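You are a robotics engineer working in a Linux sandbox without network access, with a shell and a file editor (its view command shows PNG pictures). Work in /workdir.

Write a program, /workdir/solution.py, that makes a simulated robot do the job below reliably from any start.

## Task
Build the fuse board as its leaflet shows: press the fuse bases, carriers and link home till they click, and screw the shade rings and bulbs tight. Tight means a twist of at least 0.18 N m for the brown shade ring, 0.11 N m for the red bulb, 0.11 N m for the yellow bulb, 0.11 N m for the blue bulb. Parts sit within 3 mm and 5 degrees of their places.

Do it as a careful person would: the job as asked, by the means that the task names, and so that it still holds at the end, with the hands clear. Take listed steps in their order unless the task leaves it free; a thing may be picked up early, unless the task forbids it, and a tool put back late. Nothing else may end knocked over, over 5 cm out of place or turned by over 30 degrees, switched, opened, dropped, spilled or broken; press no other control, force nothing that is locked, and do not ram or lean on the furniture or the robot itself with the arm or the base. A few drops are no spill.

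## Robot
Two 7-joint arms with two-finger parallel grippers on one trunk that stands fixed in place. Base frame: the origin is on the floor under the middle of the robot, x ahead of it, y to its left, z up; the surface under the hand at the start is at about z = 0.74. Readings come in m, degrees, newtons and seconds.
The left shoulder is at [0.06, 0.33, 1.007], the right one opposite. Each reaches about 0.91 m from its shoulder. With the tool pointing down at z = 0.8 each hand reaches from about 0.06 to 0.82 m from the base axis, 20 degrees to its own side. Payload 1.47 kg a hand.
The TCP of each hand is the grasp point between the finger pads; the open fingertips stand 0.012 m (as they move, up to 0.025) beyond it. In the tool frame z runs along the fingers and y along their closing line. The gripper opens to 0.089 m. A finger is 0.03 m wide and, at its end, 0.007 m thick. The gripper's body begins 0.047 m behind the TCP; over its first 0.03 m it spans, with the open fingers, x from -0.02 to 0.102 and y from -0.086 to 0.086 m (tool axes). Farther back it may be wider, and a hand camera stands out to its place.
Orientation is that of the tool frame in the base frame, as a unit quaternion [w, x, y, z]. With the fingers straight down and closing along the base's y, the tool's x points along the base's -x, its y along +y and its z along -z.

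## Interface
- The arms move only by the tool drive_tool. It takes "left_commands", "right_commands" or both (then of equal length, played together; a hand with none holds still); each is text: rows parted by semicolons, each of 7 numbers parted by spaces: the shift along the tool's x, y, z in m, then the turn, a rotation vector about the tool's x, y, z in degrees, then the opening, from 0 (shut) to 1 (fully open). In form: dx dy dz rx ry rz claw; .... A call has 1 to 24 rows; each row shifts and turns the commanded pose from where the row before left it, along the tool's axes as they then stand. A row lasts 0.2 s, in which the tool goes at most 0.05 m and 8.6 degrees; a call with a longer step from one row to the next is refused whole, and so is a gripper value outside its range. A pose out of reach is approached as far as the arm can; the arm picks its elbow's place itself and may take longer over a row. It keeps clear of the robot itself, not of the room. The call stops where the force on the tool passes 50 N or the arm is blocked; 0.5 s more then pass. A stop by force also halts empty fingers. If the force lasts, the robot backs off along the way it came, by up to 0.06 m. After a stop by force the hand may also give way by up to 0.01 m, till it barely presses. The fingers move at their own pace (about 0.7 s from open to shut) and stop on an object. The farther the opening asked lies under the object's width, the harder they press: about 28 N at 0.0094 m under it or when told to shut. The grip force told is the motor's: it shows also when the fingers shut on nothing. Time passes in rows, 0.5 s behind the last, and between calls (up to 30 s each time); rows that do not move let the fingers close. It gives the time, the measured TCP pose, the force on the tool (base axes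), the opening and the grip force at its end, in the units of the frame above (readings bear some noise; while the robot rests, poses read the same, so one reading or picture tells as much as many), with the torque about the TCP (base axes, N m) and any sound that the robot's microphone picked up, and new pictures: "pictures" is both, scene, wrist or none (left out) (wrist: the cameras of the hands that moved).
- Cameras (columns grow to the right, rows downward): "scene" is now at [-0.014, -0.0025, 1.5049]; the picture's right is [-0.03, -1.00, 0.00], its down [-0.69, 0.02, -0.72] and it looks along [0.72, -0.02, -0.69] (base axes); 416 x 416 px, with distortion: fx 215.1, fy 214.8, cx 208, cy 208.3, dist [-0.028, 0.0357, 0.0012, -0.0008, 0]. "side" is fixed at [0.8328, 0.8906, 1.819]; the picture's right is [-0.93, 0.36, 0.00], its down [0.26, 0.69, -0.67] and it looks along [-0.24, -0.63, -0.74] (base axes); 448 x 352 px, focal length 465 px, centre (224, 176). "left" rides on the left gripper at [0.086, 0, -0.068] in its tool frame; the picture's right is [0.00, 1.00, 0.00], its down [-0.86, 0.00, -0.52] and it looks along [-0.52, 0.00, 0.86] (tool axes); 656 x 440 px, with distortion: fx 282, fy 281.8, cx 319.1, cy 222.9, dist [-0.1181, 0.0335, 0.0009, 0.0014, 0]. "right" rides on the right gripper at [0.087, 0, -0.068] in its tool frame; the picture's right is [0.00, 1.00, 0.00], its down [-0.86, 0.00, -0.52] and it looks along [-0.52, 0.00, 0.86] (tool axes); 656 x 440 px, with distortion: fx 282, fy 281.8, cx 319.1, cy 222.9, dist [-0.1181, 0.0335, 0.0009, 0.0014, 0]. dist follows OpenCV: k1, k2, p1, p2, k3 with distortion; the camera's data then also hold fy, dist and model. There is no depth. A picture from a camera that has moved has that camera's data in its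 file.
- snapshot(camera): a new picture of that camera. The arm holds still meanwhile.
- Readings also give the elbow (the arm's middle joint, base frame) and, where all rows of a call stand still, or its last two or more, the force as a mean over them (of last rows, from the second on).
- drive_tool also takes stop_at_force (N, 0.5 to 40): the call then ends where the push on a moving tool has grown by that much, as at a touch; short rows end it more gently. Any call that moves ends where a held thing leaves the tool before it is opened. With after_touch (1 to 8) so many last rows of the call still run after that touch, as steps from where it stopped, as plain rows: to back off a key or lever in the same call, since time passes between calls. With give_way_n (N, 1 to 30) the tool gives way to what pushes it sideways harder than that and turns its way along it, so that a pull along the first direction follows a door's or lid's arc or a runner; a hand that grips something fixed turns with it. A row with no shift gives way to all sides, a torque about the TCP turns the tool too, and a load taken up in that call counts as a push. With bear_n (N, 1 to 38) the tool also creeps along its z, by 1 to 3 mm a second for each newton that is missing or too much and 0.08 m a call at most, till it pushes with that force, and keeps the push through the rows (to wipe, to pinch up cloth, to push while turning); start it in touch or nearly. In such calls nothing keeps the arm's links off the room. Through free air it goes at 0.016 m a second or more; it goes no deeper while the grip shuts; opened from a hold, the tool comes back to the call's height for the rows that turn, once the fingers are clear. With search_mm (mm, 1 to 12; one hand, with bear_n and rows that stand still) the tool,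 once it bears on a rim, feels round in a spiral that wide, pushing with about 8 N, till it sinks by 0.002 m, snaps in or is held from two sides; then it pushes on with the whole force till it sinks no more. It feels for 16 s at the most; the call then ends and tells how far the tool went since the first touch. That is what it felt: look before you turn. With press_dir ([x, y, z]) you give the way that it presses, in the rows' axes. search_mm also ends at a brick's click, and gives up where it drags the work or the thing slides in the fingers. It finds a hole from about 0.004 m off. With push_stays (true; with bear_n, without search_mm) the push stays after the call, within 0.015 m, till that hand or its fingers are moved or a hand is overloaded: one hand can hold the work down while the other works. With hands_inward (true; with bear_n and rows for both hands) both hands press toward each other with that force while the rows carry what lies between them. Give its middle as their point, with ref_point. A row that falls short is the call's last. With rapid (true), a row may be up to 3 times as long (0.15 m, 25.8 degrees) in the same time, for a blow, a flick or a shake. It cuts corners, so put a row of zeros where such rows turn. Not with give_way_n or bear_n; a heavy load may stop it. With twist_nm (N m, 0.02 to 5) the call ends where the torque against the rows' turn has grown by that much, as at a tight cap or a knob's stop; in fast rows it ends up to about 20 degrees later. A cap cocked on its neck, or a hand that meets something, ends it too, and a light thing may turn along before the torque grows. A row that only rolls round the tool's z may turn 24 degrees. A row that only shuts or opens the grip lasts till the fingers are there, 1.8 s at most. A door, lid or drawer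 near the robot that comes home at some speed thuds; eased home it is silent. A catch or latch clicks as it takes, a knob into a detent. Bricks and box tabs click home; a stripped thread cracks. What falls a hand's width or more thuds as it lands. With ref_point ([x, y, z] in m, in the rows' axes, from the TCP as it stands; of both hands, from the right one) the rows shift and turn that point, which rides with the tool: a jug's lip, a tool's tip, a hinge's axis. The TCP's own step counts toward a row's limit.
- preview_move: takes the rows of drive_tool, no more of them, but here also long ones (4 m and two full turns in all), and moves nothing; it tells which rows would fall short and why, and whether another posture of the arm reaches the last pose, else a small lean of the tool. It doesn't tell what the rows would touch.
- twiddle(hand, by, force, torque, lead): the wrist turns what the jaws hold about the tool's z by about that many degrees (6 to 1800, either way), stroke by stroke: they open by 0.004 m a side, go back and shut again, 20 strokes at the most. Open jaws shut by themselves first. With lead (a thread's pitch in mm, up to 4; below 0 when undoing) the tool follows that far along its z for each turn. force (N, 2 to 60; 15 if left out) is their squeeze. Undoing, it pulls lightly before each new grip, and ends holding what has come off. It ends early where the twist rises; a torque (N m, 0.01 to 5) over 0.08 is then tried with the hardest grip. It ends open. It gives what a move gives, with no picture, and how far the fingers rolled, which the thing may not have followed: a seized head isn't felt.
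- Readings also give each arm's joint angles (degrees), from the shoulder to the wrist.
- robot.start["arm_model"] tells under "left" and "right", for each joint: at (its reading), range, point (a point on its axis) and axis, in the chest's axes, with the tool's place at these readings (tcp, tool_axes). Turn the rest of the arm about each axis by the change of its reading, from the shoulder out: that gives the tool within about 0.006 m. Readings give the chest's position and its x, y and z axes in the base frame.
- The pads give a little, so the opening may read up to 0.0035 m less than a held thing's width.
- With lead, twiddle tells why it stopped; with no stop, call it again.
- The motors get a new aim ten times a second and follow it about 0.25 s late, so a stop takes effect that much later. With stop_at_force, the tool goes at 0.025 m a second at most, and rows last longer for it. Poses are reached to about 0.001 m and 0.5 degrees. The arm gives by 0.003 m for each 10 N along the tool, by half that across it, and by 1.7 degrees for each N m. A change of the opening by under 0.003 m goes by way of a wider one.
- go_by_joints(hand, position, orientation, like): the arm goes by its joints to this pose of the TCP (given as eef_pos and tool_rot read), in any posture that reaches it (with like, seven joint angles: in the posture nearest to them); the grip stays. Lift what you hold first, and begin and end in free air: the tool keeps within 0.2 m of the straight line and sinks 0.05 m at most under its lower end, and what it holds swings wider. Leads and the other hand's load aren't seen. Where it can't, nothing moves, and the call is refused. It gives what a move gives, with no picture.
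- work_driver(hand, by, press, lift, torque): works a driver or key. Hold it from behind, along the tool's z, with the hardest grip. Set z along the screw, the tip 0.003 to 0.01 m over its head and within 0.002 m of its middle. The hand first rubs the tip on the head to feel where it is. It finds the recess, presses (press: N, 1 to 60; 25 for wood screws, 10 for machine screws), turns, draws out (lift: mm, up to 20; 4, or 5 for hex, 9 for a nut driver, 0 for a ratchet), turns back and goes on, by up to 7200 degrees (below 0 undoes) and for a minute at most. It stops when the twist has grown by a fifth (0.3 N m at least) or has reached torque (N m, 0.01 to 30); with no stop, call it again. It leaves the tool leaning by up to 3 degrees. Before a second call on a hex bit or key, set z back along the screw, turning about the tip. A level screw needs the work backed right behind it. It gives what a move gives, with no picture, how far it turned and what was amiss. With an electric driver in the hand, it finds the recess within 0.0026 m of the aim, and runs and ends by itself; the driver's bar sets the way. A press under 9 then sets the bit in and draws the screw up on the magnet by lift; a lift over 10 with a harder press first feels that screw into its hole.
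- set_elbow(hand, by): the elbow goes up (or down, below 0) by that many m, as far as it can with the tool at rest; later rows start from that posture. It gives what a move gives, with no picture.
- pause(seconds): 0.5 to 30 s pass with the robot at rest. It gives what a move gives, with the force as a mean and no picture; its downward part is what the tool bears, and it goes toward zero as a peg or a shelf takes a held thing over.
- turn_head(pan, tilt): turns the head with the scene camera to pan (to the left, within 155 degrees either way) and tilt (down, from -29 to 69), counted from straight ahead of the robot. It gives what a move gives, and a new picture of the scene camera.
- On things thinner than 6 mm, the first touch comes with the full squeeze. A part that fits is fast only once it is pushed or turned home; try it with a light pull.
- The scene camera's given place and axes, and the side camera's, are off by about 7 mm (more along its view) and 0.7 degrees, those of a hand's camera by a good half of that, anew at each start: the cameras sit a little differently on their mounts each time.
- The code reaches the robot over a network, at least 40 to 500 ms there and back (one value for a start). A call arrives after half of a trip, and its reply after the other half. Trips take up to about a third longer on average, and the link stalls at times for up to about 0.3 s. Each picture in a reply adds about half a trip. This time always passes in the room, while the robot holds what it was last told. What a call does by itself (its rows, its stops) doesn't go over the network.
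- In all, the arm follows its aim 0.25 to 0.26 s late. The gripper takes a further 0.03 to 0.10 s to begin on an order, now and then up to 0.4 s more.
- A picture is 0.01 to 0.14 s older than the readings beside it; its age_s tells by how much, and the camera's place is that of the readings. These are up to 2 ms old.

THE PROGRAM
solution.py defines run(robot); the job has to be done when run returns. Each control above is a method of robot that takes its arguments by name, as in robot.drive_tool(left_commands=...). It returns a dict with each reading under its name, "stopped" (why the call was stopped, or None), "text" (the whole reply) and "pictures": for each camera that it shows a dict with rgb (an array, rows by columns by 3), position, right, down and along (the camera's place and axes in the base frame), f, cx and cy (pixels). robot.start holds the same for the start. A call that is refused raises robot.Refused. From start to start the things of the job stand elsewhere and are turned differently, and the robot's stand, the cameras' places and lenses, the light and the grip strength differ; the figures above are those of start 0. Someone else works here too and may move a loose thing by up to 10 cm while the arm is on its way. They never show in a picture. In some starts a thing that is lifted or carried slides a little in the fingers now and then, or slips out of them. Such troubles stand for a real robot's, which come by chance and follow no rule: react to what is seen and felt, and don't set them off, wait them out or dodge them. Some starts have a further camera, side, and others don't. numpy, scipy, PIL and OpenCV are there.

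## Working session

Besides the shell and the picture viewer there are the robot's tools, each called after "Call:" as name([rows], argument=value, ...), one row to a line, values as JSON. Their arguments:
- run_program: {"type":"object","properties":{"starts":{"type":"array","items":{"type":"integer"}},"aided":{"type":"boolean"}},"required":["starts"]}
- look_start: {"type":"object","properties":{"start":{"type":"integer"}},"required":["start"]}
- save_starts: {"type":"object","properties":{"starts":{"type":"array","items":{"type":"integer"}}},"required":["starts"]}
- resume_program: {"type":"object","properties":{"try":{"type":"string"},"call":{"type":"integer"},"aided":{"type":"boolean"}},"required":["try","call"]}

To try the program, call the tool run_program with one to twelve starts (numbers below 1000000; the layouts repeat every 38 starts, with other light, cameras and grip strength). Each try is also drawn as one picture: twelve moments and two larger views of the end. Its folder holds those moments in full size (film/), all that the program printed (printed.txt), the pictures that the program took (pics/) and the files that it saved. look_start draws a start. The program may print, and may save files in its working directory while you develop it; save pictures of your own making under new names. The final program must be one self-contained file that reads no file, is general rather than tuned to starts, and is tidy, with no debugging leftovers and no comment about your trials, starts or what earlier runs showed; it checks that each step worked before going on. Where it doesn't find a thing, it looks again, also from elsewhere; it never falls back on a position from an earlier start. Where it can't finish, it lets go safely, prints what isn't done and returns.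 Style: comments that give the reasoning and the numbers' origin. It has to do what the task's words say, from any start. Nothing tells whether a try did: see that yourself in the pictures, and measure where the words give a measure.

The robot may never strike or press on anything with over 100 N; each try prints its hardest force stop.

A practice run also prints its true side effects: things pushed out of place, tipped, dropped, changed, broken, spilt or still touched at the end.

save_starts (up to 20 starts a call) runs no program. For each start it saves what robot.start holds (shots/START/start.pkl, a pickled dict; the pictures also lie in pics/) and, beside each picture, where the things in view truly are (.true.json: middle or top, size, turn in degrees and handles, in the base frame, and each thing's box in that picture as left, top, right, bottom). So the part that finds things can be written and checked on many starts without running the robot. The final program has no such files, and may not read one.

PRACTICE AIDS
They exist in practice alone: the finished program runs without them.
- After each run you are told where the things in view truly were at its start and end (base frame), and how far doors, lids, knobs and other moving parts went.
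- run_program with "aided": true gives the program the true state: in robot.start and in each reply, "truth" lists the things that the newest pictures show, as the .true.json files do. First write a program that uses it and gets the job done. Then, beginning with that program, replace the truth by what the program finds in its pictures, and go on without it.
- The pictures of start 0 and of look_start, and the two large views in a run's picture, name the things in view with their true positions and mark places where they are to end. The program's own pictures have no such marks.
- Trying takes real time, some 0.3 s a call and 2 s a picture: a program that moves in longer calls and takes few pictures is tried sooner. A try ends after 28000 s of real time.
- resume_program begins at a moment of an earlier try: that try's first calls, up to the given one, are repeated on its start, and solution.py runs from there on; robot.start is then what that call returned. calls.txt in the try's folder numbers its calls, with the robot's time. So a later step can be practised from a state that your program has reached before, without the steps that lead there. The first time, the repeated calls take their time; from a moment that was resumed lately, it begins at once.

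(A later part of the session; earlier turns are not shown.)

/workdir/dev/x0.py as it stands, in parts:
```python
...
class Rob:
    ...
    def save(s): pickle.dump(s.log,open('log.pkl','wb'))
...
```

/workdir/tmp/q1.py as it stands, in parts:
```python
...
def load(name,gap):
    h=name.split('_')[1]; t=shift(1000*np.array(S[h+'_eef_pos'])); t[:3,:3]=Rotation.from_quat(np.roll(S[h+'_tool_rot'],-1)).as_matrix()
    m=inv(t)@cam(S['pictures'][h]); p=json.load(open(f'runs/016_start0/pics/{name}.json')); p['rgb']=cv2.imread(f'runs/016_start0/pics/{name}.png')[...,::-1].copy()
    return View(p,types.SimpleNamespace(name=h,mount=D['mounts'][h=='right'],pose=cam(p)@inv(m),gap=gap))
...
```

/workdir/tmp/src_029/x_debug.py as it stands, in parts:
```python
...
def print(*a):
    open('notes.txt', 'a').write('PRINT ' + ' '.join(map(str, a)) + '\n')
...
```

Call:
run_program(starts=[380024,418065,456104,494147,532157,570200,608248,646291,684330], aided=false)

```text
start 380024: the program ran to its end; ended at 1421 s after 780 calls; force stops 0; side effects: none; picture: runs/033_start380024/film.png
truly, at the start (base frame, m): cream lamp dome middle [0.56, -0.219, 0.764], turned -74.0 degrees; cream lamp dome middle [0.425, -0.27, 0.759], turned 4.0 degrees; cream lamp dome middle [0.444, -0.168, 0.764], turned -140.0 degrees; large fuse base middle [0.496, 0.327, 0.767], turned -88.0 degrees; large fuse carrier middle [0.638, 0.27, 0.773], turned -90.0 degrees; brown shade ring middle [0.648, -0.226, 0.758], turned -134.0 degrees; red bulb middle [0.552, -0.405, 0.777], turned -165.0 degrees; medium fuse base middle [0.512, 0.254, 0.765], turned -105.0 degrees; medium fuse carrier middle [0.615, 0.341, 0.767], turned -24.0 degrees; brown shade ring middle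 [0.341, 0.004, 0.746], turned -80.0 degrees; yellow bulb middle [0.652, -0.145, 0.789], turned -105.0 degrees; small fuse base middle [0.704, 0.413, 0.763], turned -10.0 degrees; small fuse carrier middle [0.741, 0.232, 0.766], turned 9.0 degrees; brown shade ring middle [0.329, -0.244, 0.746], turned -66.0 degrees; blue bulb middle [0.741, 0.007, 0.789], turned -89.0 degrees; black neutral link middle [0.726, 0.337, 0.772], turned -90.0 degrees
truly, at the end (base frame, m): cream lamp dome middle [0.639, 0.075, 0.794], turned 69.0 degrees; cream lamp dome middle [0.638, -0.014, 0.794], turned 130.0 degrees; cream lamp dome middle [0.638, 0.161, 0.794], turned 93.0 degrees; large fuse base middle [0.539, 0.161, 0.797], turned -90.0 degrees; large fuse carrier middle [0.539, 0.161, 0.82], turned -90.0 degrees; brown shade ring middle [0.639, 0.074, 0.812], turned 139.0 degrees; red bulb middle [0.639, 0.161, 0.839], turned -105.0 degrees; medium fuse base middle [0.539, 0.074, 0.795], turned 90.0 degrees; medium fuse carrier middle [0.539, 0.074, 0.815], turned 90.0 degrees; brown shade ring middle [0.639, 0.161, 0.812], turned 139.0 degrees; yellow bulb middle [0.639, 0.074, 0.839], turned 95.0 degrees; small fuse base middle [0.539, -0.013, 0.793], turned 90.0 degrees; small fuse carrier middle [0.539, -0.013, 0.811], turned -90.0 degrees; brown shade ring middle [0.639, -0.013, 0.812], turned 154.0 degrees; blue bulb middle [0.639, -0.013, 0.839], turned 134.0 degrees; black neutral link middle [0.538, -0.072, 0.806], turned -90.0 degrees
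large fuse base: clicked
medium fuse base: clicked
small fuse base: clicked
neutral link: clicked
large fuse carrier: clicked
medium fuse carrier: clicked
small fuse carrier: clicked
lamp dome: seated
lamp dome: seated
lamp dome: seated
shade ring: tight at 0.45 N m
shade ring: tight at 0.43 N m
shade ring: tight at 0.52 N m
red bulb: tight at 0.50 N m
yellow bulb: tight at 0.50 N m
blue bulb: tight at 0.55 N m
The fuse board is built.

start 418065: the program ran to its end; ended at 1365 s after 750 calls; force stops 0; side effects: none; picture: runs/033_start418065/film.png
truly, at the start (base frame, m): cream lamp dome middle [0.465, -0.002, 0.752], turned 14.0 degrees; cream lamp dome middle [0.456, -0.168, 0.752], turned 129.0 degrees; cream lamp dome middle [0.548, -0.404, 0.764], turned 90.0 degrees; large fuse base middle [0.563, 0.237, 0.767], turned -90.0 degrees; large fuse carrier middle [0.776, 0.138, 0.771], turned 1.0 degrees; brown shade ring middle [0.477, -0.508, 0.746], turned -176.0 degrees; red bulb middle [0.653, -0.403, 0.789], turned -77.0 degrees; medium fuse base middle [0.543, 0.153, 0.765], turned 84.0 degrees; medium fuse carrier middle [0.756, 0.297, 0.771], turned -60.0 degrees; brown shade ring middle [0.354, -0.393, 0.746], turned -71.0 degrees; yellow bulb middle [0.687, -0.305, 0.789], turned -95.0 degrees; small fuse base middle [0.459, 0.15, 0.751], turned -137.0 degrees; small fuse carrier middle [0.644, 0.324, 0.764], turned 96.0 degrees; brown shade ring middle [0.331, -0.233, 0.746], turned 161.0 degrees; blue bulb middle [0.657, -0.495, 0.777], turned 71.0 degrees; black neutral link middle [0.801, 0.028, 0.77], turned -177.0 degrees
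truly, at the end (base frame, m): cream lamp dome middle [0.688, 0.061, 0.794], turned -57.0 degrees; cream lamp dome middle [0.69, -0.026, 0.794], turned 94.0 degrees; cream lamp dome middle [0.688, -0.113, 0.794], turned 4.0 degrees; large fuse base middle [0.589, 0.061, 0.797], turned -90.0 degrees; large fuse carrier middle [0.589, 0.061, 0.819], turned -90.0 degrees; brown shade ring middle [0.689, -0.113, 0.812], turned 0.0 degrees; red bulb middle [0.689, 0.061, 0.839], turned 163.0 degrees; medium fuse base middle [0.589, -0.026, 0.795], turned 90.0 degrees; medium fuse carrier middle [0.59, -0.026, 0.815], turned -90.0 degrees; brown shade ring middle [0.689, -0.026, 0.812], turned 114.0 degrees; yellow bulb middle [0.689, -0.026, 0.839], turned -35.0 degrees; small fuse base middle [0.589, -0.113, 0.793], turned 90.0 degrees; small fuse carrier middle [0.589, -0.113, 0.811], turned 90.0 degrees; brown shade ring middle [0.689, 0.061, 0.812], turned 124.0 degrees; blue bulb middle [0.689, -0.113, 0.839], turned 51.0 degrees; black neutral link middle [0.589, -0.172, 0.806], turned 90.0 degrees
large fuse base: clicked
medium fuse base: clicked
small fuse base: clicked
neutral link: clicked
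large fuse carrier: clicked
medium fuse carrier: clicked
small fuse carrier: clicked
lamp dome: seated
lamp dome: seated
lamp dome: seated
shade ring: tight at 0.50 N m
shade ring: tight at 0.57 N m
shade ring: tight at 0.53 N m
red bulb: tight at 0.37 N m
yellow bulb: tight at 0.57 N m
blue bulb: tight at 0.44 N m
The fuse board is built.

start 456104: the program ran to its end; ended at 1710 s after 768 calls; force stops 0; side effects: none; picture: runs/033_start456104/film.png
truly, at the start (base frame, m): cream lamp dome middle [0.702, -0.432, 0.752], turned -142.0 degrees; cream lamp dome middle [0.543, -0.236, 0.764], turned -7.0 degrees; cream lamp dome middle [0.456, -0.348, 0.764], turned 127.0 degrees; large fuse base middle [0.406, 0.238, 0.755], turned 176.0 degrees; large fuse carrier middle [0.731, 0.171, 0.771], turned 178.0 degrees; brown shade ring middle [0.375, -0.013, 0.746], turned 156.0 degrees; red bulb middle [0.747, -0.039, 0.789], turned -92.0 degrees; medium fuse base middle [0.529, 0.227, 0.765], turned 81.0 degrees; medium fuse carrier middle [0.416, 0.37, 0.759], turned 77.0 degrees; brown shade ring middle [0.577, -0.317, 0.758], turned 151.0 degrees; yellow bulb middle [0.713, -0.356, 0.792], turned 90.0 degrees; small fuse base middle [0.511, 0.316, 0.763], turned -177.0 degrees; small fuse carrier middle [0.727, 0.293, 0.773], turned -92.0 degrees; brown shade ring middle [0.486, -0.449, 0.746], turned 111.0 degrees; blue bulb middle [0.645, -0.462, 0.759], turned -32.0 degrees; black neutral link middle [0.66, 0.195, 0.763], turned 135.0 degrees
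truly, at the end (base frame, m): cream lamp dome middle [0.636, -0.064, 0.794], turned -32.0 degrees; cream lamp dome middle [0.638, 0.109, 0.794], turned 64.0 degrees; cream lamp dome middle [0.637, 0.023, 0.794], turned 50.0 degrees; large fuse base middle [0.537, 0.11, 0.797], turned 90.0 degrees; large fuse carrier middle [0.538, 0.11, 0.819], turned -90.0 degrees; brown shade ring middle [0.637, 0.11, 0.812], turned 26.0 degrees; red bulb middle [0.637, 0.11, 0.839], turned 129.0 degrees; medium fuse base middle [0.537, 0.023, 0.795], turned 90.0 degrees; medium fuse carrier middle [0.538, 0.023, 0.816], turned 90.0 degrees; brown shade ring middle [0.637, 0.023, 0.812], turned 33.0 degrees; yellow bulb middle [0.637, 0.023, 0.839], turned 120.0 degrees; small fuse base middle [0.537, -0.064, 0.793], turned 90.0 degrees; small fuse carrier middle [0.538, -0.064, 0.811], turned -90.0 degrees; brown shade ring middle [0.637, -0.064, 0.812], turned -54.0 degrees; blue bulb middle [0.637, -0.064, 0.839], turned 10.0 degrees; black neutral link middle [0.537, -0.123, 0.806], turned 90.0 degrees
Trying again: the fingers did not get hold of the large fuse base
large fuse base: clicked
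medium fuse base: clicked
small fuse base: clicked
neutral link: clicked
large fuse carrier: clicked
medium fuse carrier: clicked
small fuse carrier: clicked
lamp dome: seated
lamp dome: seated
lamp dome: seated
shade ring: tight at 0.43 N m
shade ring: tight at 0.48 N m
shade ring: tight at 0.43 N m
red bulb: tight at 0.67 N m
yellow bulb: tight at 0.44 N m
blue bulb: tight at 0.65 N m
The fuse board is built.

start 494147: the program ran to its end; ended at 1519 s after 779 calls; force stops 0; side effects: none; picture: runs/033_start494147/film.png
truly, at the start (base frame, m): cream lamp dome middle [0.576, -0.119, 0.764], turned 150.0 degrees; cream lamp dome middle [0.61, -0.265, 0.764], turned -33.0 degrees; cream lamp dome middle [0.504, -0.244, 0.764], turned 36.0 degrees; large fuse base middle [0.762, 0.303, 0.767], turned -82.0 degrees; large fuse carrier middle [0.454, 0.214, 0.759], turned -82.0 degrees; brown shade ring middle [0.703, -0.357, 0.746], turned 2.0 degrees; red bulb middle [0.695, -0.254, 0.789], turned -35.0 degrees; medium fuse base middle [0.461, 0.29, 0.759], turned -51.0 degrees; medium fuse carrier middle [0.553, 0.353, 0.771], turned -130.0 degrees; brown shade ring middle [0.688, -0.183, 0.758], turned 90.0 degrees; yellow bulb middle [0.665, -0.107, 0.789], turned -135.0 degrees; small fuse base middle [0.563, 0.455, 0.763], turned -90.0 degrees; small fuse carrier middle [0.478, 0.472, 0.759], turned -172.0 degrees; brown shade ring middle [0.45, -0.077, 0.746], turned 81.0 degrees; blue bulb middle [0.455, 0.015, 0.759], turned 83.0 degrees; black neutral link middle [0.788, 0.217, 0.763], turned -125.0 degrees
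truly, at the end (base frame, m): cream lamp dome middle [0.687, 0.209, 0.794], turned 61.0 degrees; cream lamp dome middle [0.687, 0.122, 0.794], turned -80.0 degrees; cream lamp dome middle [0.688, 0.035, 0.794], turned 91.0 degrees; large fuse base middle [0.588, 0.21, 0.797], turned -90.0 degrees; large fuse carrier middle [0.588, 0.21, 0.819], turned -90.0 degrees; brown shade ring middle [0.687, 0.036, 0.812], turned 104.0 degrees; red bulb middle [0.688, 0.21, 0.839], turned -143.0 degrees; medium fuse base middle [0.588, 0.123, 0.795], turned -90.0 degrees; medium fuse carrier middle [0.587, 0.123, 0.815], turned -90.0 degrees; brown shade ring middle [0.688, 0.123, 0.812], turned -122.0 degrees; yellow bulb middle [0.688, 0.123, 0.839], turned 54.0 degrees; small fuse base middle [0.587, 0.036, 0.793], turned -90.0 degrees; small fuse carrier middle [0.588, 0.036, 0.811], turned -90.0 degrees; brown shade ring middle [0.688, 0.21, 0.812], turned -54.0 degrees; blue bulb middle [0.687, 0.036, 0.839], turned 134.0 degrees; black neutral link middle [0.587, -0.023, 0.806], turned -90.0 degrees
large fuse base: clicked
medium fuse base: clicked
small fuse base: clicked
neutral link: clicked
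large fuse carrier: clicked
Trying again: the medium fuse carrier did not go in
medium fuse carrier: clicked
medium fuse base: pressed home
small fuse carrier: clicked
lamp dome: seated
lamp dome: seated
lamp dome: seated
shade ring: tight at 0.64 N m
shade ring: tight at 0.44 N m
shade ring: tight at 0.52 N m
Trying again: the red bulb did not go in
red bulb: tight at 0.73 N m
yellow bulb: tight at 0.75 N m
blue bulb: tight at 0.50 N m
The fuse board is built.

start 532157: the program ran to its end; ended at 1475 s after 786 calls; force stops 0; side effects: none; picture: runs/033_start532157/film.png
truly, at the start (base frame, m): cream lamp dome middle [0.521, -0.205, 0.764], turned 82.0 degrees; cream lamp dome middle [0.461, -0.118, 0.752], turned 17.0 degrees; cream lamp dome middle [0.587, -0.38, 0.764], turned 170.0 degrees; large fuse base middle [0.562, 0.301, 0.767], turned 95.0 degrees; large fuse carrier middle [0.461, 0.031, 0.759], turned 11.0 degrees; brown shade ring middle [0.785, 0.062, 0.758], turned -7.0 degrees; red bulb middle [0.477, -0.357, 0.777], turned 157.0 degrees; medium fuse base middle [0.563, 0.22, 0.765], turned -90.0 degrees; medium fuse carrier middle [0.461, 0.269, 0.759], turned -136.0 degrees; brown shade ring middle [0.612, -0.221, 0.758], turned 116.0 degrees; yellow bulb middle [0.76, -0.424, 0.777], turned 177.0 degrees; small fuse base middle [0.563, 0.355, 0.763], turned -90.0 degrees; small fuse carrier middle [0.462, 0.183, 0.752], turned 173.0 degrees; brown shade ring middle [0.711, -0.2, 0.758], turned 90.0 degrees; blue bulb middle [0.448, -0.274, 0.777], turned -162.0 degrees; black neutral link middle [0.787, 0.336, 0.763], turned -39.0 degrees
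truly, at the end (base frame, m): cream lamp dome middle [0.688, 0.023, 0.794], turned 50.0 degrees; cream lamp dome middle [0.688, 0.11, 0.794], turned 170.0 degrees; cream lamp dome middle [0.688, -0.063, 0.794], turned 140.0 degrees; large fuse base middle [0.587, 0.11, 0.797], turned 90.0 degrees; large fuse carrier middle [0.588, 0.11, 0.819], turned 90.0 degrees; brown shade ring middle [0.688, -0.063, 0.812], turned -36.0 degrees; red bulb middle [0.687, 0.111, 0.839], turned -81.0 degrees; medium fuse base middle [0.588, 0.023, 0.795], turned 90.0 degrees; medium fuse carrier middle [0.588, 0.023, 0.815], turned 90.0 degrees; brown shade ring middle [0.688, 0.024, 0.812], turned 172.0 degrees; yellow bulb middle [0.688, 0.024, 0.839], turned 138.0 degrees; small fuse base middle [0.588, -0.064, 0.793], turned -90.0 degrees; small fuse carrier middle [0.589, -0.064, 0.811], turned 90.0 degrees; brown shade ring middle [0.687, 0.111, 0.812], turned 144.0 degrees; blue bulb middle [0.688, -0.063, 0.839], turned -35.0 degrees; black neutral link middle [0.588, -0.123, 0.806], turned -89.0 degrees
Trying again: the large fuse base is not where it was
large fuse base: clicked
medium fuse base: clicked
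small fuse base: clicked
neutral link: clicked
large fuse carrier: clicked
medium fuse carrier: clicked
small fuse carrier: clicked
small fuse base: pressed home
lamp dome: seated
lamp dome: seated
lamp dome: seated
shade ring: tight at 0.46 N m
shade ring: tight at 0.47 N m
shade ring: tight at 0.58 N m
red bulb: tight at 0.62 N m
yellow bulb: tight at 0.37 N m
blue bulb: tight at 0.60 N m
The fuse board is built.

start 570200: the program ran to its end; ended at 1639 s after 765 calls; force stops 0; side effects: none; picture: runs/033_start570200/film.png
truly, at the start (base frame, m): cream lamp dome middle [0.427, -0.352, 0.758], turned -137.0 degrees; cream lamp dome middle [0.42, -0.018, 0.759], turned -172.0 degrees; cream lamp dome middle [0.409, -0.127, 0.752], turned -87.0 degrees; large fuse base middle [0.713, 0.278, 0.767], turned 74.0 degrees; large fuse carrier middle [0.728, 0.144, 0.771], turned 175.0 degrees; brown shade ring middle [0.311, -0.212, 0.746], turned -43.0 degrees; red bulb middle [0.576, -0.395, 0.777], turned -92.0 degrees; medium fuse base middle [0.409, 0.343, 0.758], turned -28.0 degrees; medium fuse carrier middle [0.638, 0.405, 0.773], turned -90.0 degrees; brown shade ring middle [0.538, -0.291, 0.758], turned 3.0 degrees; yellow bulb middle [0.728, -0.042, 0.789], turned -58.0 degrees; small fuse base middle [0.412, 0.148, 0.757], turned -117.0 degrees; small fuse carrier middle [0.573, 0.402, 0.764], turned 46.0 degrees; brown shade ring middle [0.712, -0.406, 0.746], turned 44.0 degrees; blue bulb middle [0.486, -0.208, 0.789], turned -87.0 degrees; black neutral link middle [0.735, 0.395, 0.763], turned -142.0 degrees
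truly, at the end (base frame, m): cream lamp dome middle [0.638, -0.014, 0.794], turned -114.0 degrees; cream lamp dome middle [0.638, 0.16, 0.794], turned -171.0 degrees; cream lamp dome middle [0.638, 0.072, 0.794], turned 83.0 degrees; large fuse base middle [0.537, 0.159, 0.797], turned 90.0 degrees; large fuse carrier middle [0.538, 0.159, 0.819], turned 90.0 degrees; brown shade ring middle [0.638, 0.073, 0.812], turned 165.0 degrees; red bulb middle [0.637, 0.16, 0.839], turned -90.0 degrees; medium fuse base middle [0.538, 0.072, 0.795], turned 90.0 degrees; medium fuse carrier middle [0.538, 0.072, 0.815], turned -90.0 degrees; brown shade ring middle [0.637, 0.16, 0.812], turned 7.0 degrees; yellow bulb middle [0.638, 0.073, 0.839], turned -126.0 degrees; small fuse base middle [0.538, -0.015, 0.793], turned 90.0 degrees; small fuse carrier middle [0.538, -0.015, 0.811], turned 90.0 degrees; brown shade ring middle [0.638, -0.014, 0.812], turned -125.0 degrees; blue bulb middle [0.638, -0.014, 0.839], turned -6.0 degrees; black neutral link middle [0.538, -0.074, 0.806], turned 90.0 degrees
large fuse base: clicked
medium fuse base: clicked
large fuse base: pressed home
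small fuse base: clicked
neutral link: clicked
Trying again: the large fuse carrier is not where it was
large fuse carrier: clicked
medium fuse carrier: clicked
small fuse carrier: clicked
lamp dome: seated
lamp dome: seated
lamp dome: seated
shade ring: tight at 0.57 N m
shade ring: tight at 0.44 N m
shade ring: tight at 0.56 N m
red bulb: tight at 0.51 N m
yellow bulb: tight at 0.43 N m
blue bulb: tight at 0.59 N m
The fuse board is built.

start 608248: the program ran to its end; ended at 1630 s after 921 calls; force stops 0; side effects: none; picture: runs/033_start608248/film.png
truly, at the start (base frame, m): cream lamp dome middle [0.42, -0.334, 0.759], turned 171.0 degrees; cream lamp dome middle [0.519, -0.269, 0.764], turned 0.0 degrees; cream lamp dome middle [0.442, -0.431, 0.752], turned 32.0 degrees; large fuse base middle [0.399, 0.127, 0.761], turned 124.0 degrees; large fuse carrier middle [0.7, 0.213, 0.771], turned -92.0 degrees; brown shade ring middle [0.537, -0.456, 0.746], turned 157.0 degrees; red bulb middle [0.773, -0.439, 0.759], turned -13.0 degrees; medium fuse base middle [0.546, 0.213, 0.765], turned 164.0 degrees; medium fuse carrier middle [0.638, 0.355, 0.773], turned -90.0 degrees; brown shade ring middle [0.599, -0.198, 0.758], turned 165.0 degrees; yellow bulb middle [0.576, -0.364, 0.789], turned -128.0 degrees; small fuse base middle [0.736, 0.332, 0.763], turned -4.0 degrees; small fuse carrier middle [0.393, 0.327, 0.752], turned -124.0 degrees; brown shade ring middle [0.445, -0.189, 0.758], turned 4.0 degrees; blue bulb middle [0.654, -0.275, 0.789], turned -59.0 degrees; black neutral link middle [0.608, 0.29, 0.764], turned -28.0 degrees
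truly, at the end (base frame, m): cream lamp dome middle [0.638, 0.023, 0.794], turned -54.0 degrees; cream lamp dome middle [0.638, 0.11, 0.794], turned 41.0 degrees; cream lamp dome middle [0.638, -0.064, 0.794], turned -21.0 degrees; large fuse base middle [0.539, 0.11, 0.797], turned 90.0 degrees; large fuse carrier middle [0.539, 0.11, 0.819], turned -90.0 degrees; brown shade ring middle [0.638, -0.064, 0.812], turned -49.0 degrees; red bulb middle [0.639, 0.11, 0.839], turned 135.0 degrees; medium fuse base middle [0.538, 0.023, 0.795], turned -90.0 degrees; medium fuse carrier middle [0.538, 0.023, 0.815], turned -90.0 degrees; brown shade ring middle [0.639, 0.11, 0.812], turned 117.0 degrees; yellow bulb middle [0.638, 0.023, 0.839], turned 62.0 degrees; small fuse base middle [0.538, -0.064, 0.793], turned -90.0 degrees; small fuse carrier middle [0.539, -0.064, 0.811], turned 90.0 degrees; brown shade ring middle [0.638, 0.023, 0.812], turned -143.0 degrees; blue bulb middle [0.638, -0.064, 0.839], turned 16.0 degrees; black neutral link middle [0.538, -0.123, 0.806], turned -90.0 degrees
large fuse base: clicked
medium fuse base: clicked
small fuse base: clicked
neutral link: clicked
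large fuse carrier: clicked
medium fuse carrier: clicked
small fuse carrier: clicked
lamp dome: seated
lamp dome: seated
lamp dome: seated
Trying again: the shade ring is not where it was
shade ring: tight at 0.55 N m
shade ring: tight at 0.47 N m
shade ring: tight at 0.46 N m
yellow bulb: tight at 0.46 N m
blue bulb: tight at 0.59 N m
red bulb: tight at 0.46 N m
The fuse board is built.

start 646291: the program ran to its end; ended at 1576 s after 765 calls; force stops 0; side effects: none; picture: runs/033_start646291/film.png
truly, at the start (base frame, m): cream lamp dome middle [0.43, -0.11, 0.76], turned -20.0 degrees; cream lamp dome middle [0.543, -0.229, 0.764], turned 15.0 degrees; cream lamp dome middle [0.401, -0.2, 0.752], turned -42.0 degrees; large fuse base middle [0.515, 0.218, 0.767], turned -64.0 degrees; large fuse carrier middle [0.638, 0.22, 0.773], turned -90.0 degrees; brown shade ring middle [0.508, -0.398, 0.758], turned -98.0 degrees; red bulb middle [0.747, -0.385, 0.789], turned -1.0 degrees; medium fuse base middle [0.421, 0.013, 0.76], turned -141.0 degrees; medium fuse carrier middle [0.405, 0.149, 0.759], turned 80.0 degrees; brown shade ring middle [0.605, -0.314, 0.758], turned -74.0 degrees; yellow bulb middle [0.398, -0.32, 0.777], turned 15.0 degrees; small fuse base middle [0.418, 0.294, 0.753], turned -77.0 degrees; small fuse carrier middle [0.579, 0.337, 0.764], turned -169.0 degrees; brown shade ring middle [0.586, -0.413, 0.753], turned 11.0 degrees; blue bulb middle [0.746, -0.151, 0.789], turned -43.0 degrees; black neutral link middle [0.752, 0.266, 0.769], turned -180.0 degrees
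truly, at the end (base frame, m): cream lamp dome middle [0.637, 0.11, 0.794], turned -18.0 degrees; cream lamp dome middle [0.637, 0.022, 0.794], turned -13.0 degrees; cream lamp dome middle [0.637, -0.064, 0.794], turned -86.0 degrees; large fuse base middle [0.537, 0.11, 0.797], turned -90.0 degrees; large fuse carrier middle [0.537, 0.11, 0.819], turned -90.0 degrees; brown shade ring middle [0.637, 0.023, 0.812], turned 98.0 degrees; red bulb middle [0.637, 0.11, 0.839], turned -108.0 degrees; medium fuse base middle [0.537, 0.023, 0.795], turned 90.0 degrees; medium fuse carrier middle [0.537, 0.023, 0.815], turned 90.0 degrees; brown shade ring middle [0.637, 0.11, 0.812], turned 123.0 degrees; yellow bulb middle [0.637, 0.023, 0.839], turned -159.0 degrees; small fuse base middle [0.537, -0.064, 0.793], turned -90.0 degrees; small fuse carrier middle [0.537, -0.064, 0.811], turned -90.0 degrees; brown shade ring middle [0.637, -0.064, 0.812], turned 108.0 degrees; blue bulb middle [0.637, -0.064, 0.839], turned 163.0 degrees; black neutral link middle [0.537, -0.123, 0.806], turned 90.0 degrees
large fuse base: clicked
medium fuse base: clicked
small fuse base: clicked
neutral link: clicked
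Trying again: the large fuse carrier is not where it was
large fuse carrier: clicked
medium fuse carrier: clicked
small fuse carrier: clicked
lamp dome: seated
lamp dome: seated
lamp dome: seated
shade ring: tight at 0.56 N m
shade ring: tight at 0.50 N m
shade ring: tight at 0.66 N m
red bulb: tight at 0.50 N m
yellow bulb: tight at 0.67 N m
blue bulb: tight at 0.49 N m
The fuse board is built.

start 684330: the program ran to its end; ended at 1432 s after 754 calls; force stops 0; side effects: none; picture: runs/033_start684330/film.png
truly, at the start (base frame, m): cream lamp dome middle [0.399, 0.076, 0.752], turned -102.0 degrees; cream lamp dome middle [0.407, -0.167, 0.752], turned 103.0 degrees; cream lamp dome middle [0.449, -0.415, 0.758], turned 133.0 degrees; large fuse base middle [0.513, 0.287, 0.767], turned -90.0 degrees; large fuse carrier middle [0.635, 0.303, 0.773], turned -138.0 degrees; brown shade ring middle [0.596, -0.455, 0.746], turned -83.0 degrees; red bulb middle [0.571, -0.21, 0.789], turned -58.0 degrees; medium fuse base middle [0.436, 0.16, 0.763], turned 20.0 degrees; medium fuse carrier middle [0.528, 0.209, 0.771], turned 1.0 degrees; brown shade ring middle [0.447, -0.256, 0.758], turned -176.0 degrees; yellow bulb middle [0.643, -0.2, 0.789], turned 13.0 degrees; small fuse base middle [0.499, 0.348, 0.763], turned 118.0 degrees; small fuse carrier middle [0.742, 0.271, 0.768], turned 163.0 degrees; brown shade ring middle [0.545, -0.333, 0.758], turned -79.0 degrees; blue bulb middle [0.732, -0.058, 0.789], turned 47.0 degrees; black neutral link middle [0.41, 0.297, 0.751], turned -122.0 degrees
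truly, at the end (base frame, m): cream lamp dome middle [0.639, 0.109, 0.794], turned -124.0 degrees; cream lamp dome middle [0.638, 0.022, 0.794], turned -143.0 degrees; cream lamp dome middle [0.637, -0.065, 0.794], turned -154.0 degrees; large fuse base middle [0.539, 0.11, 0.797], turned -90.0 degrees; large fuse carrier middle [0.539, 0.11, 0.819], turned -90.0 degrees; brown shade ring middle [0.638, -0.065, 0.812], turned -58.0 degrees; red bulb middle [0.639, 0.109, 0.839], turned -76.0 degrees; medium fuse base middle [0.538, 0.023, 0.795], turned -90.0 degrees; medium fuse carrier middle [0.539, 0.023, 0.815], turned 90.0 degrees; brown shade ring middle [0.639, 0.109, 0.812], turned 81.0 degrees; yellow bulb middle [0.638, 0.022, 0.839], turned 127.0 degrees; small fuse base middle [0.538, -0.064, 0.793], turned -90.0 degrees; small fuse carrier middle [0.538, -0.064, 0.812], turned 90.0 degrees; brown shade ring middle [0.638, 0.022, 0.812], turned 169.0 degrees; blue bulb middle [0.638, -0.065, 0.839], turned -89.0 degrees; black neutral link middle [0.538, -0.123, 0.806], turned -90.0 degrees
large fuse base: clicked
medium fuse base: clicked
small fuse base: clicked
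neutral link: clicked
large fuse carrier: clicked
medium fuse carrier: clicked
small fuse carrier: clicked
lamp dome: seated
lamp dome: seated
lamp dome: seated
shade ring: tight at 0.48 N m
shade ring: tight at 0.47 N m
shade ring: tight at 0.44 N m
red bulb: tight at 0.70 N m
yellow bulb: tight at 0.53 N m
blue bulb: tight at 0.38 N m
The fuse board is built.
```

```bash
cd /workdir && sed -n 1,60p solution.py && grep -n "fast" solution.py | head -40; ls tmp | grep -i -E "leaf|lf" | head
```

```text
"""Builds the fuse board in the leaflet's order: bases, link and carriers, domes, rings, bulbs.

The hand cameras are calibrated on the board's print, and the parts are found by matching their
shapes to several pictures. Each part is picked with a grip that also suits its place; where there
is none, it is first set down elsewhere, turned or within the other arm's reach.

Lengths are in mm, angles in degrees, poses are 4x4 matrices in the robot's base frame.
"""
import heapq
import itertools
import re

import cv2
import numpy as np
from scipy import ndimage
from scipy.spatial.transform import Rotation

cv2.setNumThreads(1)
X, Y, Z = np.eye(3)
inv = np.linalg.inv


class Trouble(Exception):
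    """A step did not go as planned; the job looks again and makes a new plan."""


# ---------------------------------------------------------------- geometry

def length(v):
    return np.sqrt(np.sum(np.square(v), axis=-1))


def unit(v):
    return v / np.maximum(length(v), 1e-9)[..., None]


def dot(a, b):
    return np.sum(a * b, axis=-1)


def shift(offset):
    pose = np.broadcast_to(np.eye(4), np.shape(offset)[:-1] + (4, 4)).copy()
    pose[..., :3, 3] = offset
    return pose


def turn(axis, degrees=1.0):
    """Rotation by axis * degrees (both may be arrays) about the origin."""
    vector = np.radians(degrees)[..., None] * np.asarray(axis, float)
    pose = shift(np.zeros(vector.shape))
    pose[..., :3, :3] = Rotation.from_rotvec(vector.reshape(-1, 3)).as_matrix().reshape(vector.shape + (3,))
    return pose


def turn_about(point, axis, degrees=1.0):
    return shift(point) @ turn(axis, degrees) @ shift(-np.asarray(point))


def turn_of(pose):
    """The rotation vector of a pose, in degrees."""
761:    """A part that has been found. `home` is set once it sits on the board, `fast` once it has clicked
766:        self.home, self.fast, self.doubtful, self.unmoved = None, False, False, False
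1072:            caught = [part for part in self.job.parts if part.fast and part.kind.stage <= CARRIER]
1074:                min(caught, key=lambda part: length(origin(part.pose - self.pose))).fast = False
1513:        """The names of the parts that are not fast yet, up to a stage."""
1515:                for _ in kind.homes[sum(part.kind is kind and part.fast for part in self.parts):]]
1582:                    part.home, part.pose, part.fast = home, self.board @ home, part.kind.stage == DOME
1650:                part.home, part.fast, part.doubtful = None, False, True
1737:        part.home, part.pose, part.fast = move.home, move.target, seated if snaps else not kind.thread
1739:        if part.fast:
1754:        part.fast = arm.clicked or abs(arm.pose[2, 3] - tool[2, 3] + 8) < 2  # no click, if it was home already
1755:        if not part.fast:
1758:        if not part.fast:
1799:        while not (amiss or part.fast):
1804:                part.fast = twist > goal
1808:            if not (amiss or part.fast):
1860:            if part.home is not None and not part.fast:
```

```bash
cd /workdir && sed -n 1055,1085p solution.py; grep -n "STAGES" solution.py | head -3; ls runs/033_start608248/pics | head -30; ls tmp/*.png | head -60
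```

```text
    @property
    def hold(self):
        """The tool's pose in the frame of the part that it holds."""
        return self.grip['tool'][0]

    @property
    def commanded(self):
        """Every move ends some 0.4 mm off at random. Counting rows from the aim keeps that from adding up."""
        return self.pose if self.aim is None else self.aim

    def order(self, name, **arguments):
        """A call that moves the arm, and after which what it holds has to be still there."""
        reply = self.job.call(name, **arguments)
        self.aim = None
        for sound in re.findall('snap|pop', ' '.join(re.findall('heard:.*', reply['text']))):
            self.clicked = sound == 'snap'
            caught = [part for part in self.job.parts if part.fast and part.kind.stage <= CARRIER]
            if sound == 'pop' and caught:  # a catch has let go again, so the nearest has to be pressed once more
                min(caught, key=lambda part: length(origin(part.pose - self.pose))).fast = False
        slipped = 'left the tool' in (reply['stopped'] or '')
        if self.part and (slipped or self.gap < self.grip['width'][0] - PADS_GIVE - 1):
            part, self.part = self.part, None
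            part.pose, part.doubtful = self.pose @ inv(self.hold), True
            self.set_gap(self.grip['width'][0] + SPARE)  # so that it is not dragged along if it hangs by a corner
            if name == 'drive_tool':
                self.back_off()
            raise Trouble(f'the {part.kind.name} slipped out of the fingers')
        return reply

    def drive(self, poses, step=25.0, **options):
245:STAGES = 'bases', 'link and carriers', 'domes', 'rings', 'bulbs'  # the leaflet's steps
1886:        for stage, name in enumerate(STAGES):
000_left.json
000_left.png
000_right.json
000_right.png
000_scene.json
000_scene.png
000_side.json
000_side.png
012_left.json
012_left.png
015_left.json
015_left.png
019_left.json
019_left.png
022_left.json
022_left.png
028_right.json
028_right.png
031_right.json
031_right.png
035_right.json
035_right.png
038_right.json
038_right.png
042_right.json
042_right.png
045_right.json
045_right.png
049_right.json
049_right.png
tmp/a.png
tmp/b.png
tmp/e0.png
tmp/e1.png
tmp/e10.png
tmp/e11.png
tmp/e12.png
tmp/e13.png
tmp/e14.png
tmp/e15.png
tmp/e2.png
tmp/e3.png
tmp/e4.png
tmp/e5.png
tmp/e6.png
tmp/e7.png
tmp/e8.png
tmp/e9.png
```

```bash
cd /workdir && find . -iname "*leaf*" -not -path "./runs/*/pics/*" | head; find runs -maxdepth 2 -name "*.png" | grep -v film | head -20; ls runs | head -8; ls runs/001_*/pics | head -40
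```

```text
003_start20
004_start0
005_start0
005_start30
005_start33
005_start9
006_start0
007_start0ls: cannot access 'runs/001_*/pics': No such file or directory
```

```bash
cd /workdir && ls -d runs/00[1-6]* ; for d in runs/00[1-4]*; do echo $d; ls $d $d/pics 2>/dev/null | head -30 | tr '\n' ' '; echo; done; ls -la --time-style=full-iso tmp/*.png *.png 2>/dev/null | sort -k6,7 | head -30
```

```text
runs/003_start20
runs/004_start0
runs/005_start0
runs/005_start30
runs/005_start33
runs/005_start9
runs/006_start0
runs/003_start20
runs/003_start20: pics  runs/003_start20/pics: 000_left.png 
runs/004_start0
runs/004_start0: calls.txt film.png log.pkl printed.txt solution.py 
-rw-r--r-- 1 agent agent 1508017 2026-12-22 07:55:16.196519096 +0000 tmp/e0.png
-rw-r--r-- 1 agent agent 1729327 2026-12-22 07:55:16.280519092 +0000 tmp/e1.png
-rw-r--r-- 1 agent agent 1760749 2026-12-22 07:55:16.372519088 +0000 tmp/e2.png
-rw-r--r-- 1 agent agent 1720888 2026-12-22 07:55:16.460519084 +0000 tmp/e3.png
-rw-r--r-- 1 agent agent 1755302 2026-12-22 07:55:16.556519080 +0000 tmp/e4.png
-rw-r--r-- 1 agent agent 1715397 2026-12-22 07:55:16.648519076 +0000 tmp/e5.png
-rw-r--r-- 1 agent agent 1678887 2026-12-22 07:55:16.716519073 +0000 tmp/e6.png
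-rw-r--r-- 1 agent agent 1589053 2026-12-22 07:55:16.808519068 +0000 tmp/e7.png
-rw-r--r-- 1 agent agent 1418143 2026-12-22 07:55:16.900519064 +0000 tmp/e8.png
-rw-r--r-- 1 agent agent 1408860 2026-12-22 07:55:16.993145181 +0000 tmp/e9.png
-rw-r--r-- 1 agent agent 1495176 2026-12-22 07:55:17.068519057 +0000 tmp/e10.png
-rw-r--r-- 1 agent agent 1607246 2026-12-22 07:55:17.132519054 +0000 tmp/e11.png
-rw-r--r-- 1 agent agent 1463440 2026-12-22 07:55:17.192519051 +0000 tmp/e12.png
-rw-r--r-- 1 agent agent 1336002 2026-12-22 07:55:17.248519049 +0000 tmp/e13.png
-rw-r--r-- 1 agent agent 1276155 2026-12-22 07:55:17.304519046 +0000 tmp/e14.png
-rw-r--r-- 1 agent agent 1154403 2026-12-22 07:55:17.360519044 +0000 tmp/e15.png
-rw-r--r-- 1 agent agent  956986 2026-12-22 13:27:48.222426070 +0000 tmp/b.png
-rw-r--r-- 1 agent agent  193463 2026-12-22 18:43:58.637043210 +0000 tmp/a.png
```

```bash
cd /workdir && cat runs/033_start608248/pics/012_left.json | head -c 600; echo; python3 - <<'E'
import json,glob,numpy as np
out=[]
for f in glob.glob('runs/03[123]_*/pics/*_[lr]*.json')+glob.glob('runs/00[56]_*/pics/*_[lr]*.json'):
    try: d=json.load(open(f))
    except Exception: continue
    if 'position' not in d: continue
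    p=np.array(d['position']);r=np.array(d['right']);dn=np.array(d['down']);a=np.array(d['along'])
    t=np.array([0.86,0.16,0.86])-p
    z=t@a
    if z<0.05: continue
    u,v=t@r/z,t@dn/z
    if abs(u)<0.6 and abs(v)<0.35 and t[0]>0.12: out.append((np.linalg.norm(t),f,round(u,2),round(v,2),p.round(2)))
out.sort(key=lambda x:x[0])
for o in out[:12]: print(o)
E
```

```text
{"position": [0.4962, 0.0316, 1.0078], "right": [0.8252, -0.5046, 0.2537], "down": [-0.5327, -0.8447, 0.0527], "along": [0.1877, -0.1787, -0.9659], "f": 282.0, "cx": 319.1, "cy": 222.9, "fy": 281.8, "dist": [-0.1181, 0.0335, 0.0009, 0.0014, 0], "model": "radial", "age_s": 0.093}
(np.float64(0.28645086838758227), 'runs/033_start494147/pics/655_left.json', np.float64(0.5), np.float64(0.28), array([0.63, 0.31, 0.92]))
(np.float64(0.29616492027247254), 'runs/033_start494147/pics/652_left.json', np.float64(0.31), np.float64(0.21), array([0.6, 0.3, 0.9]))
(np.float64(0.33254211763324054), 'runs/033_start494147/pics/359_right.json', np.float64(0.54), np.float64(0.2), array([0.56, 0.08, 0.98]))
(np.float64(0.37001971569093456), 'runs/033_start418065/pics/682_left.json', np.float64(-0.6), np.float64(-0.12), array([0.56, 0.04, 1.04]))
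(np.float64(0.3735307617854251), 'runs/033_start532157/pics/785_left.json', np.float64(-0.33), np.float64(0.34), array([0.56, 0.01, 1.03]))
(np.float64(0.3792292842067975), 'runs/033_start494147/pics/838_left.json', np.float64(-0.33), np.float64(0.31), array([0.55, 0.02, 1.03]))
(np.float64(0.4789783815580824), 'runs/031_start5141/pics/250_left.json', np.float64(-0.5), np.float64(0.32), array([0.41, 0.08, 1.01]))
(np.float64(0.48118264723491433), 'runs/031_start2054/pics/266_left.json', np.float64(-0.51), np.float64(0.32), array([0.41, 0.08, 1.01]))
```

```bash
cd /workdir && python3 - <<'E'
from PIL import Image
fs=['runs/033_start494147/pics/655_left.png','runs/033_start494147/pics/652_left.png','runs/033_start494147/pics/359_right.png','runs/033_start532157/pics/785_left.png']
W=Image.new('RGB',(1312,880))
for i,f in enumerate(fs): W.paste(Image.open(f).convert('RGB'),((i%2)*656,(i//2)*440))
W.save('tmp/leaflet_views.png')
E
```

```text
(no output)
```

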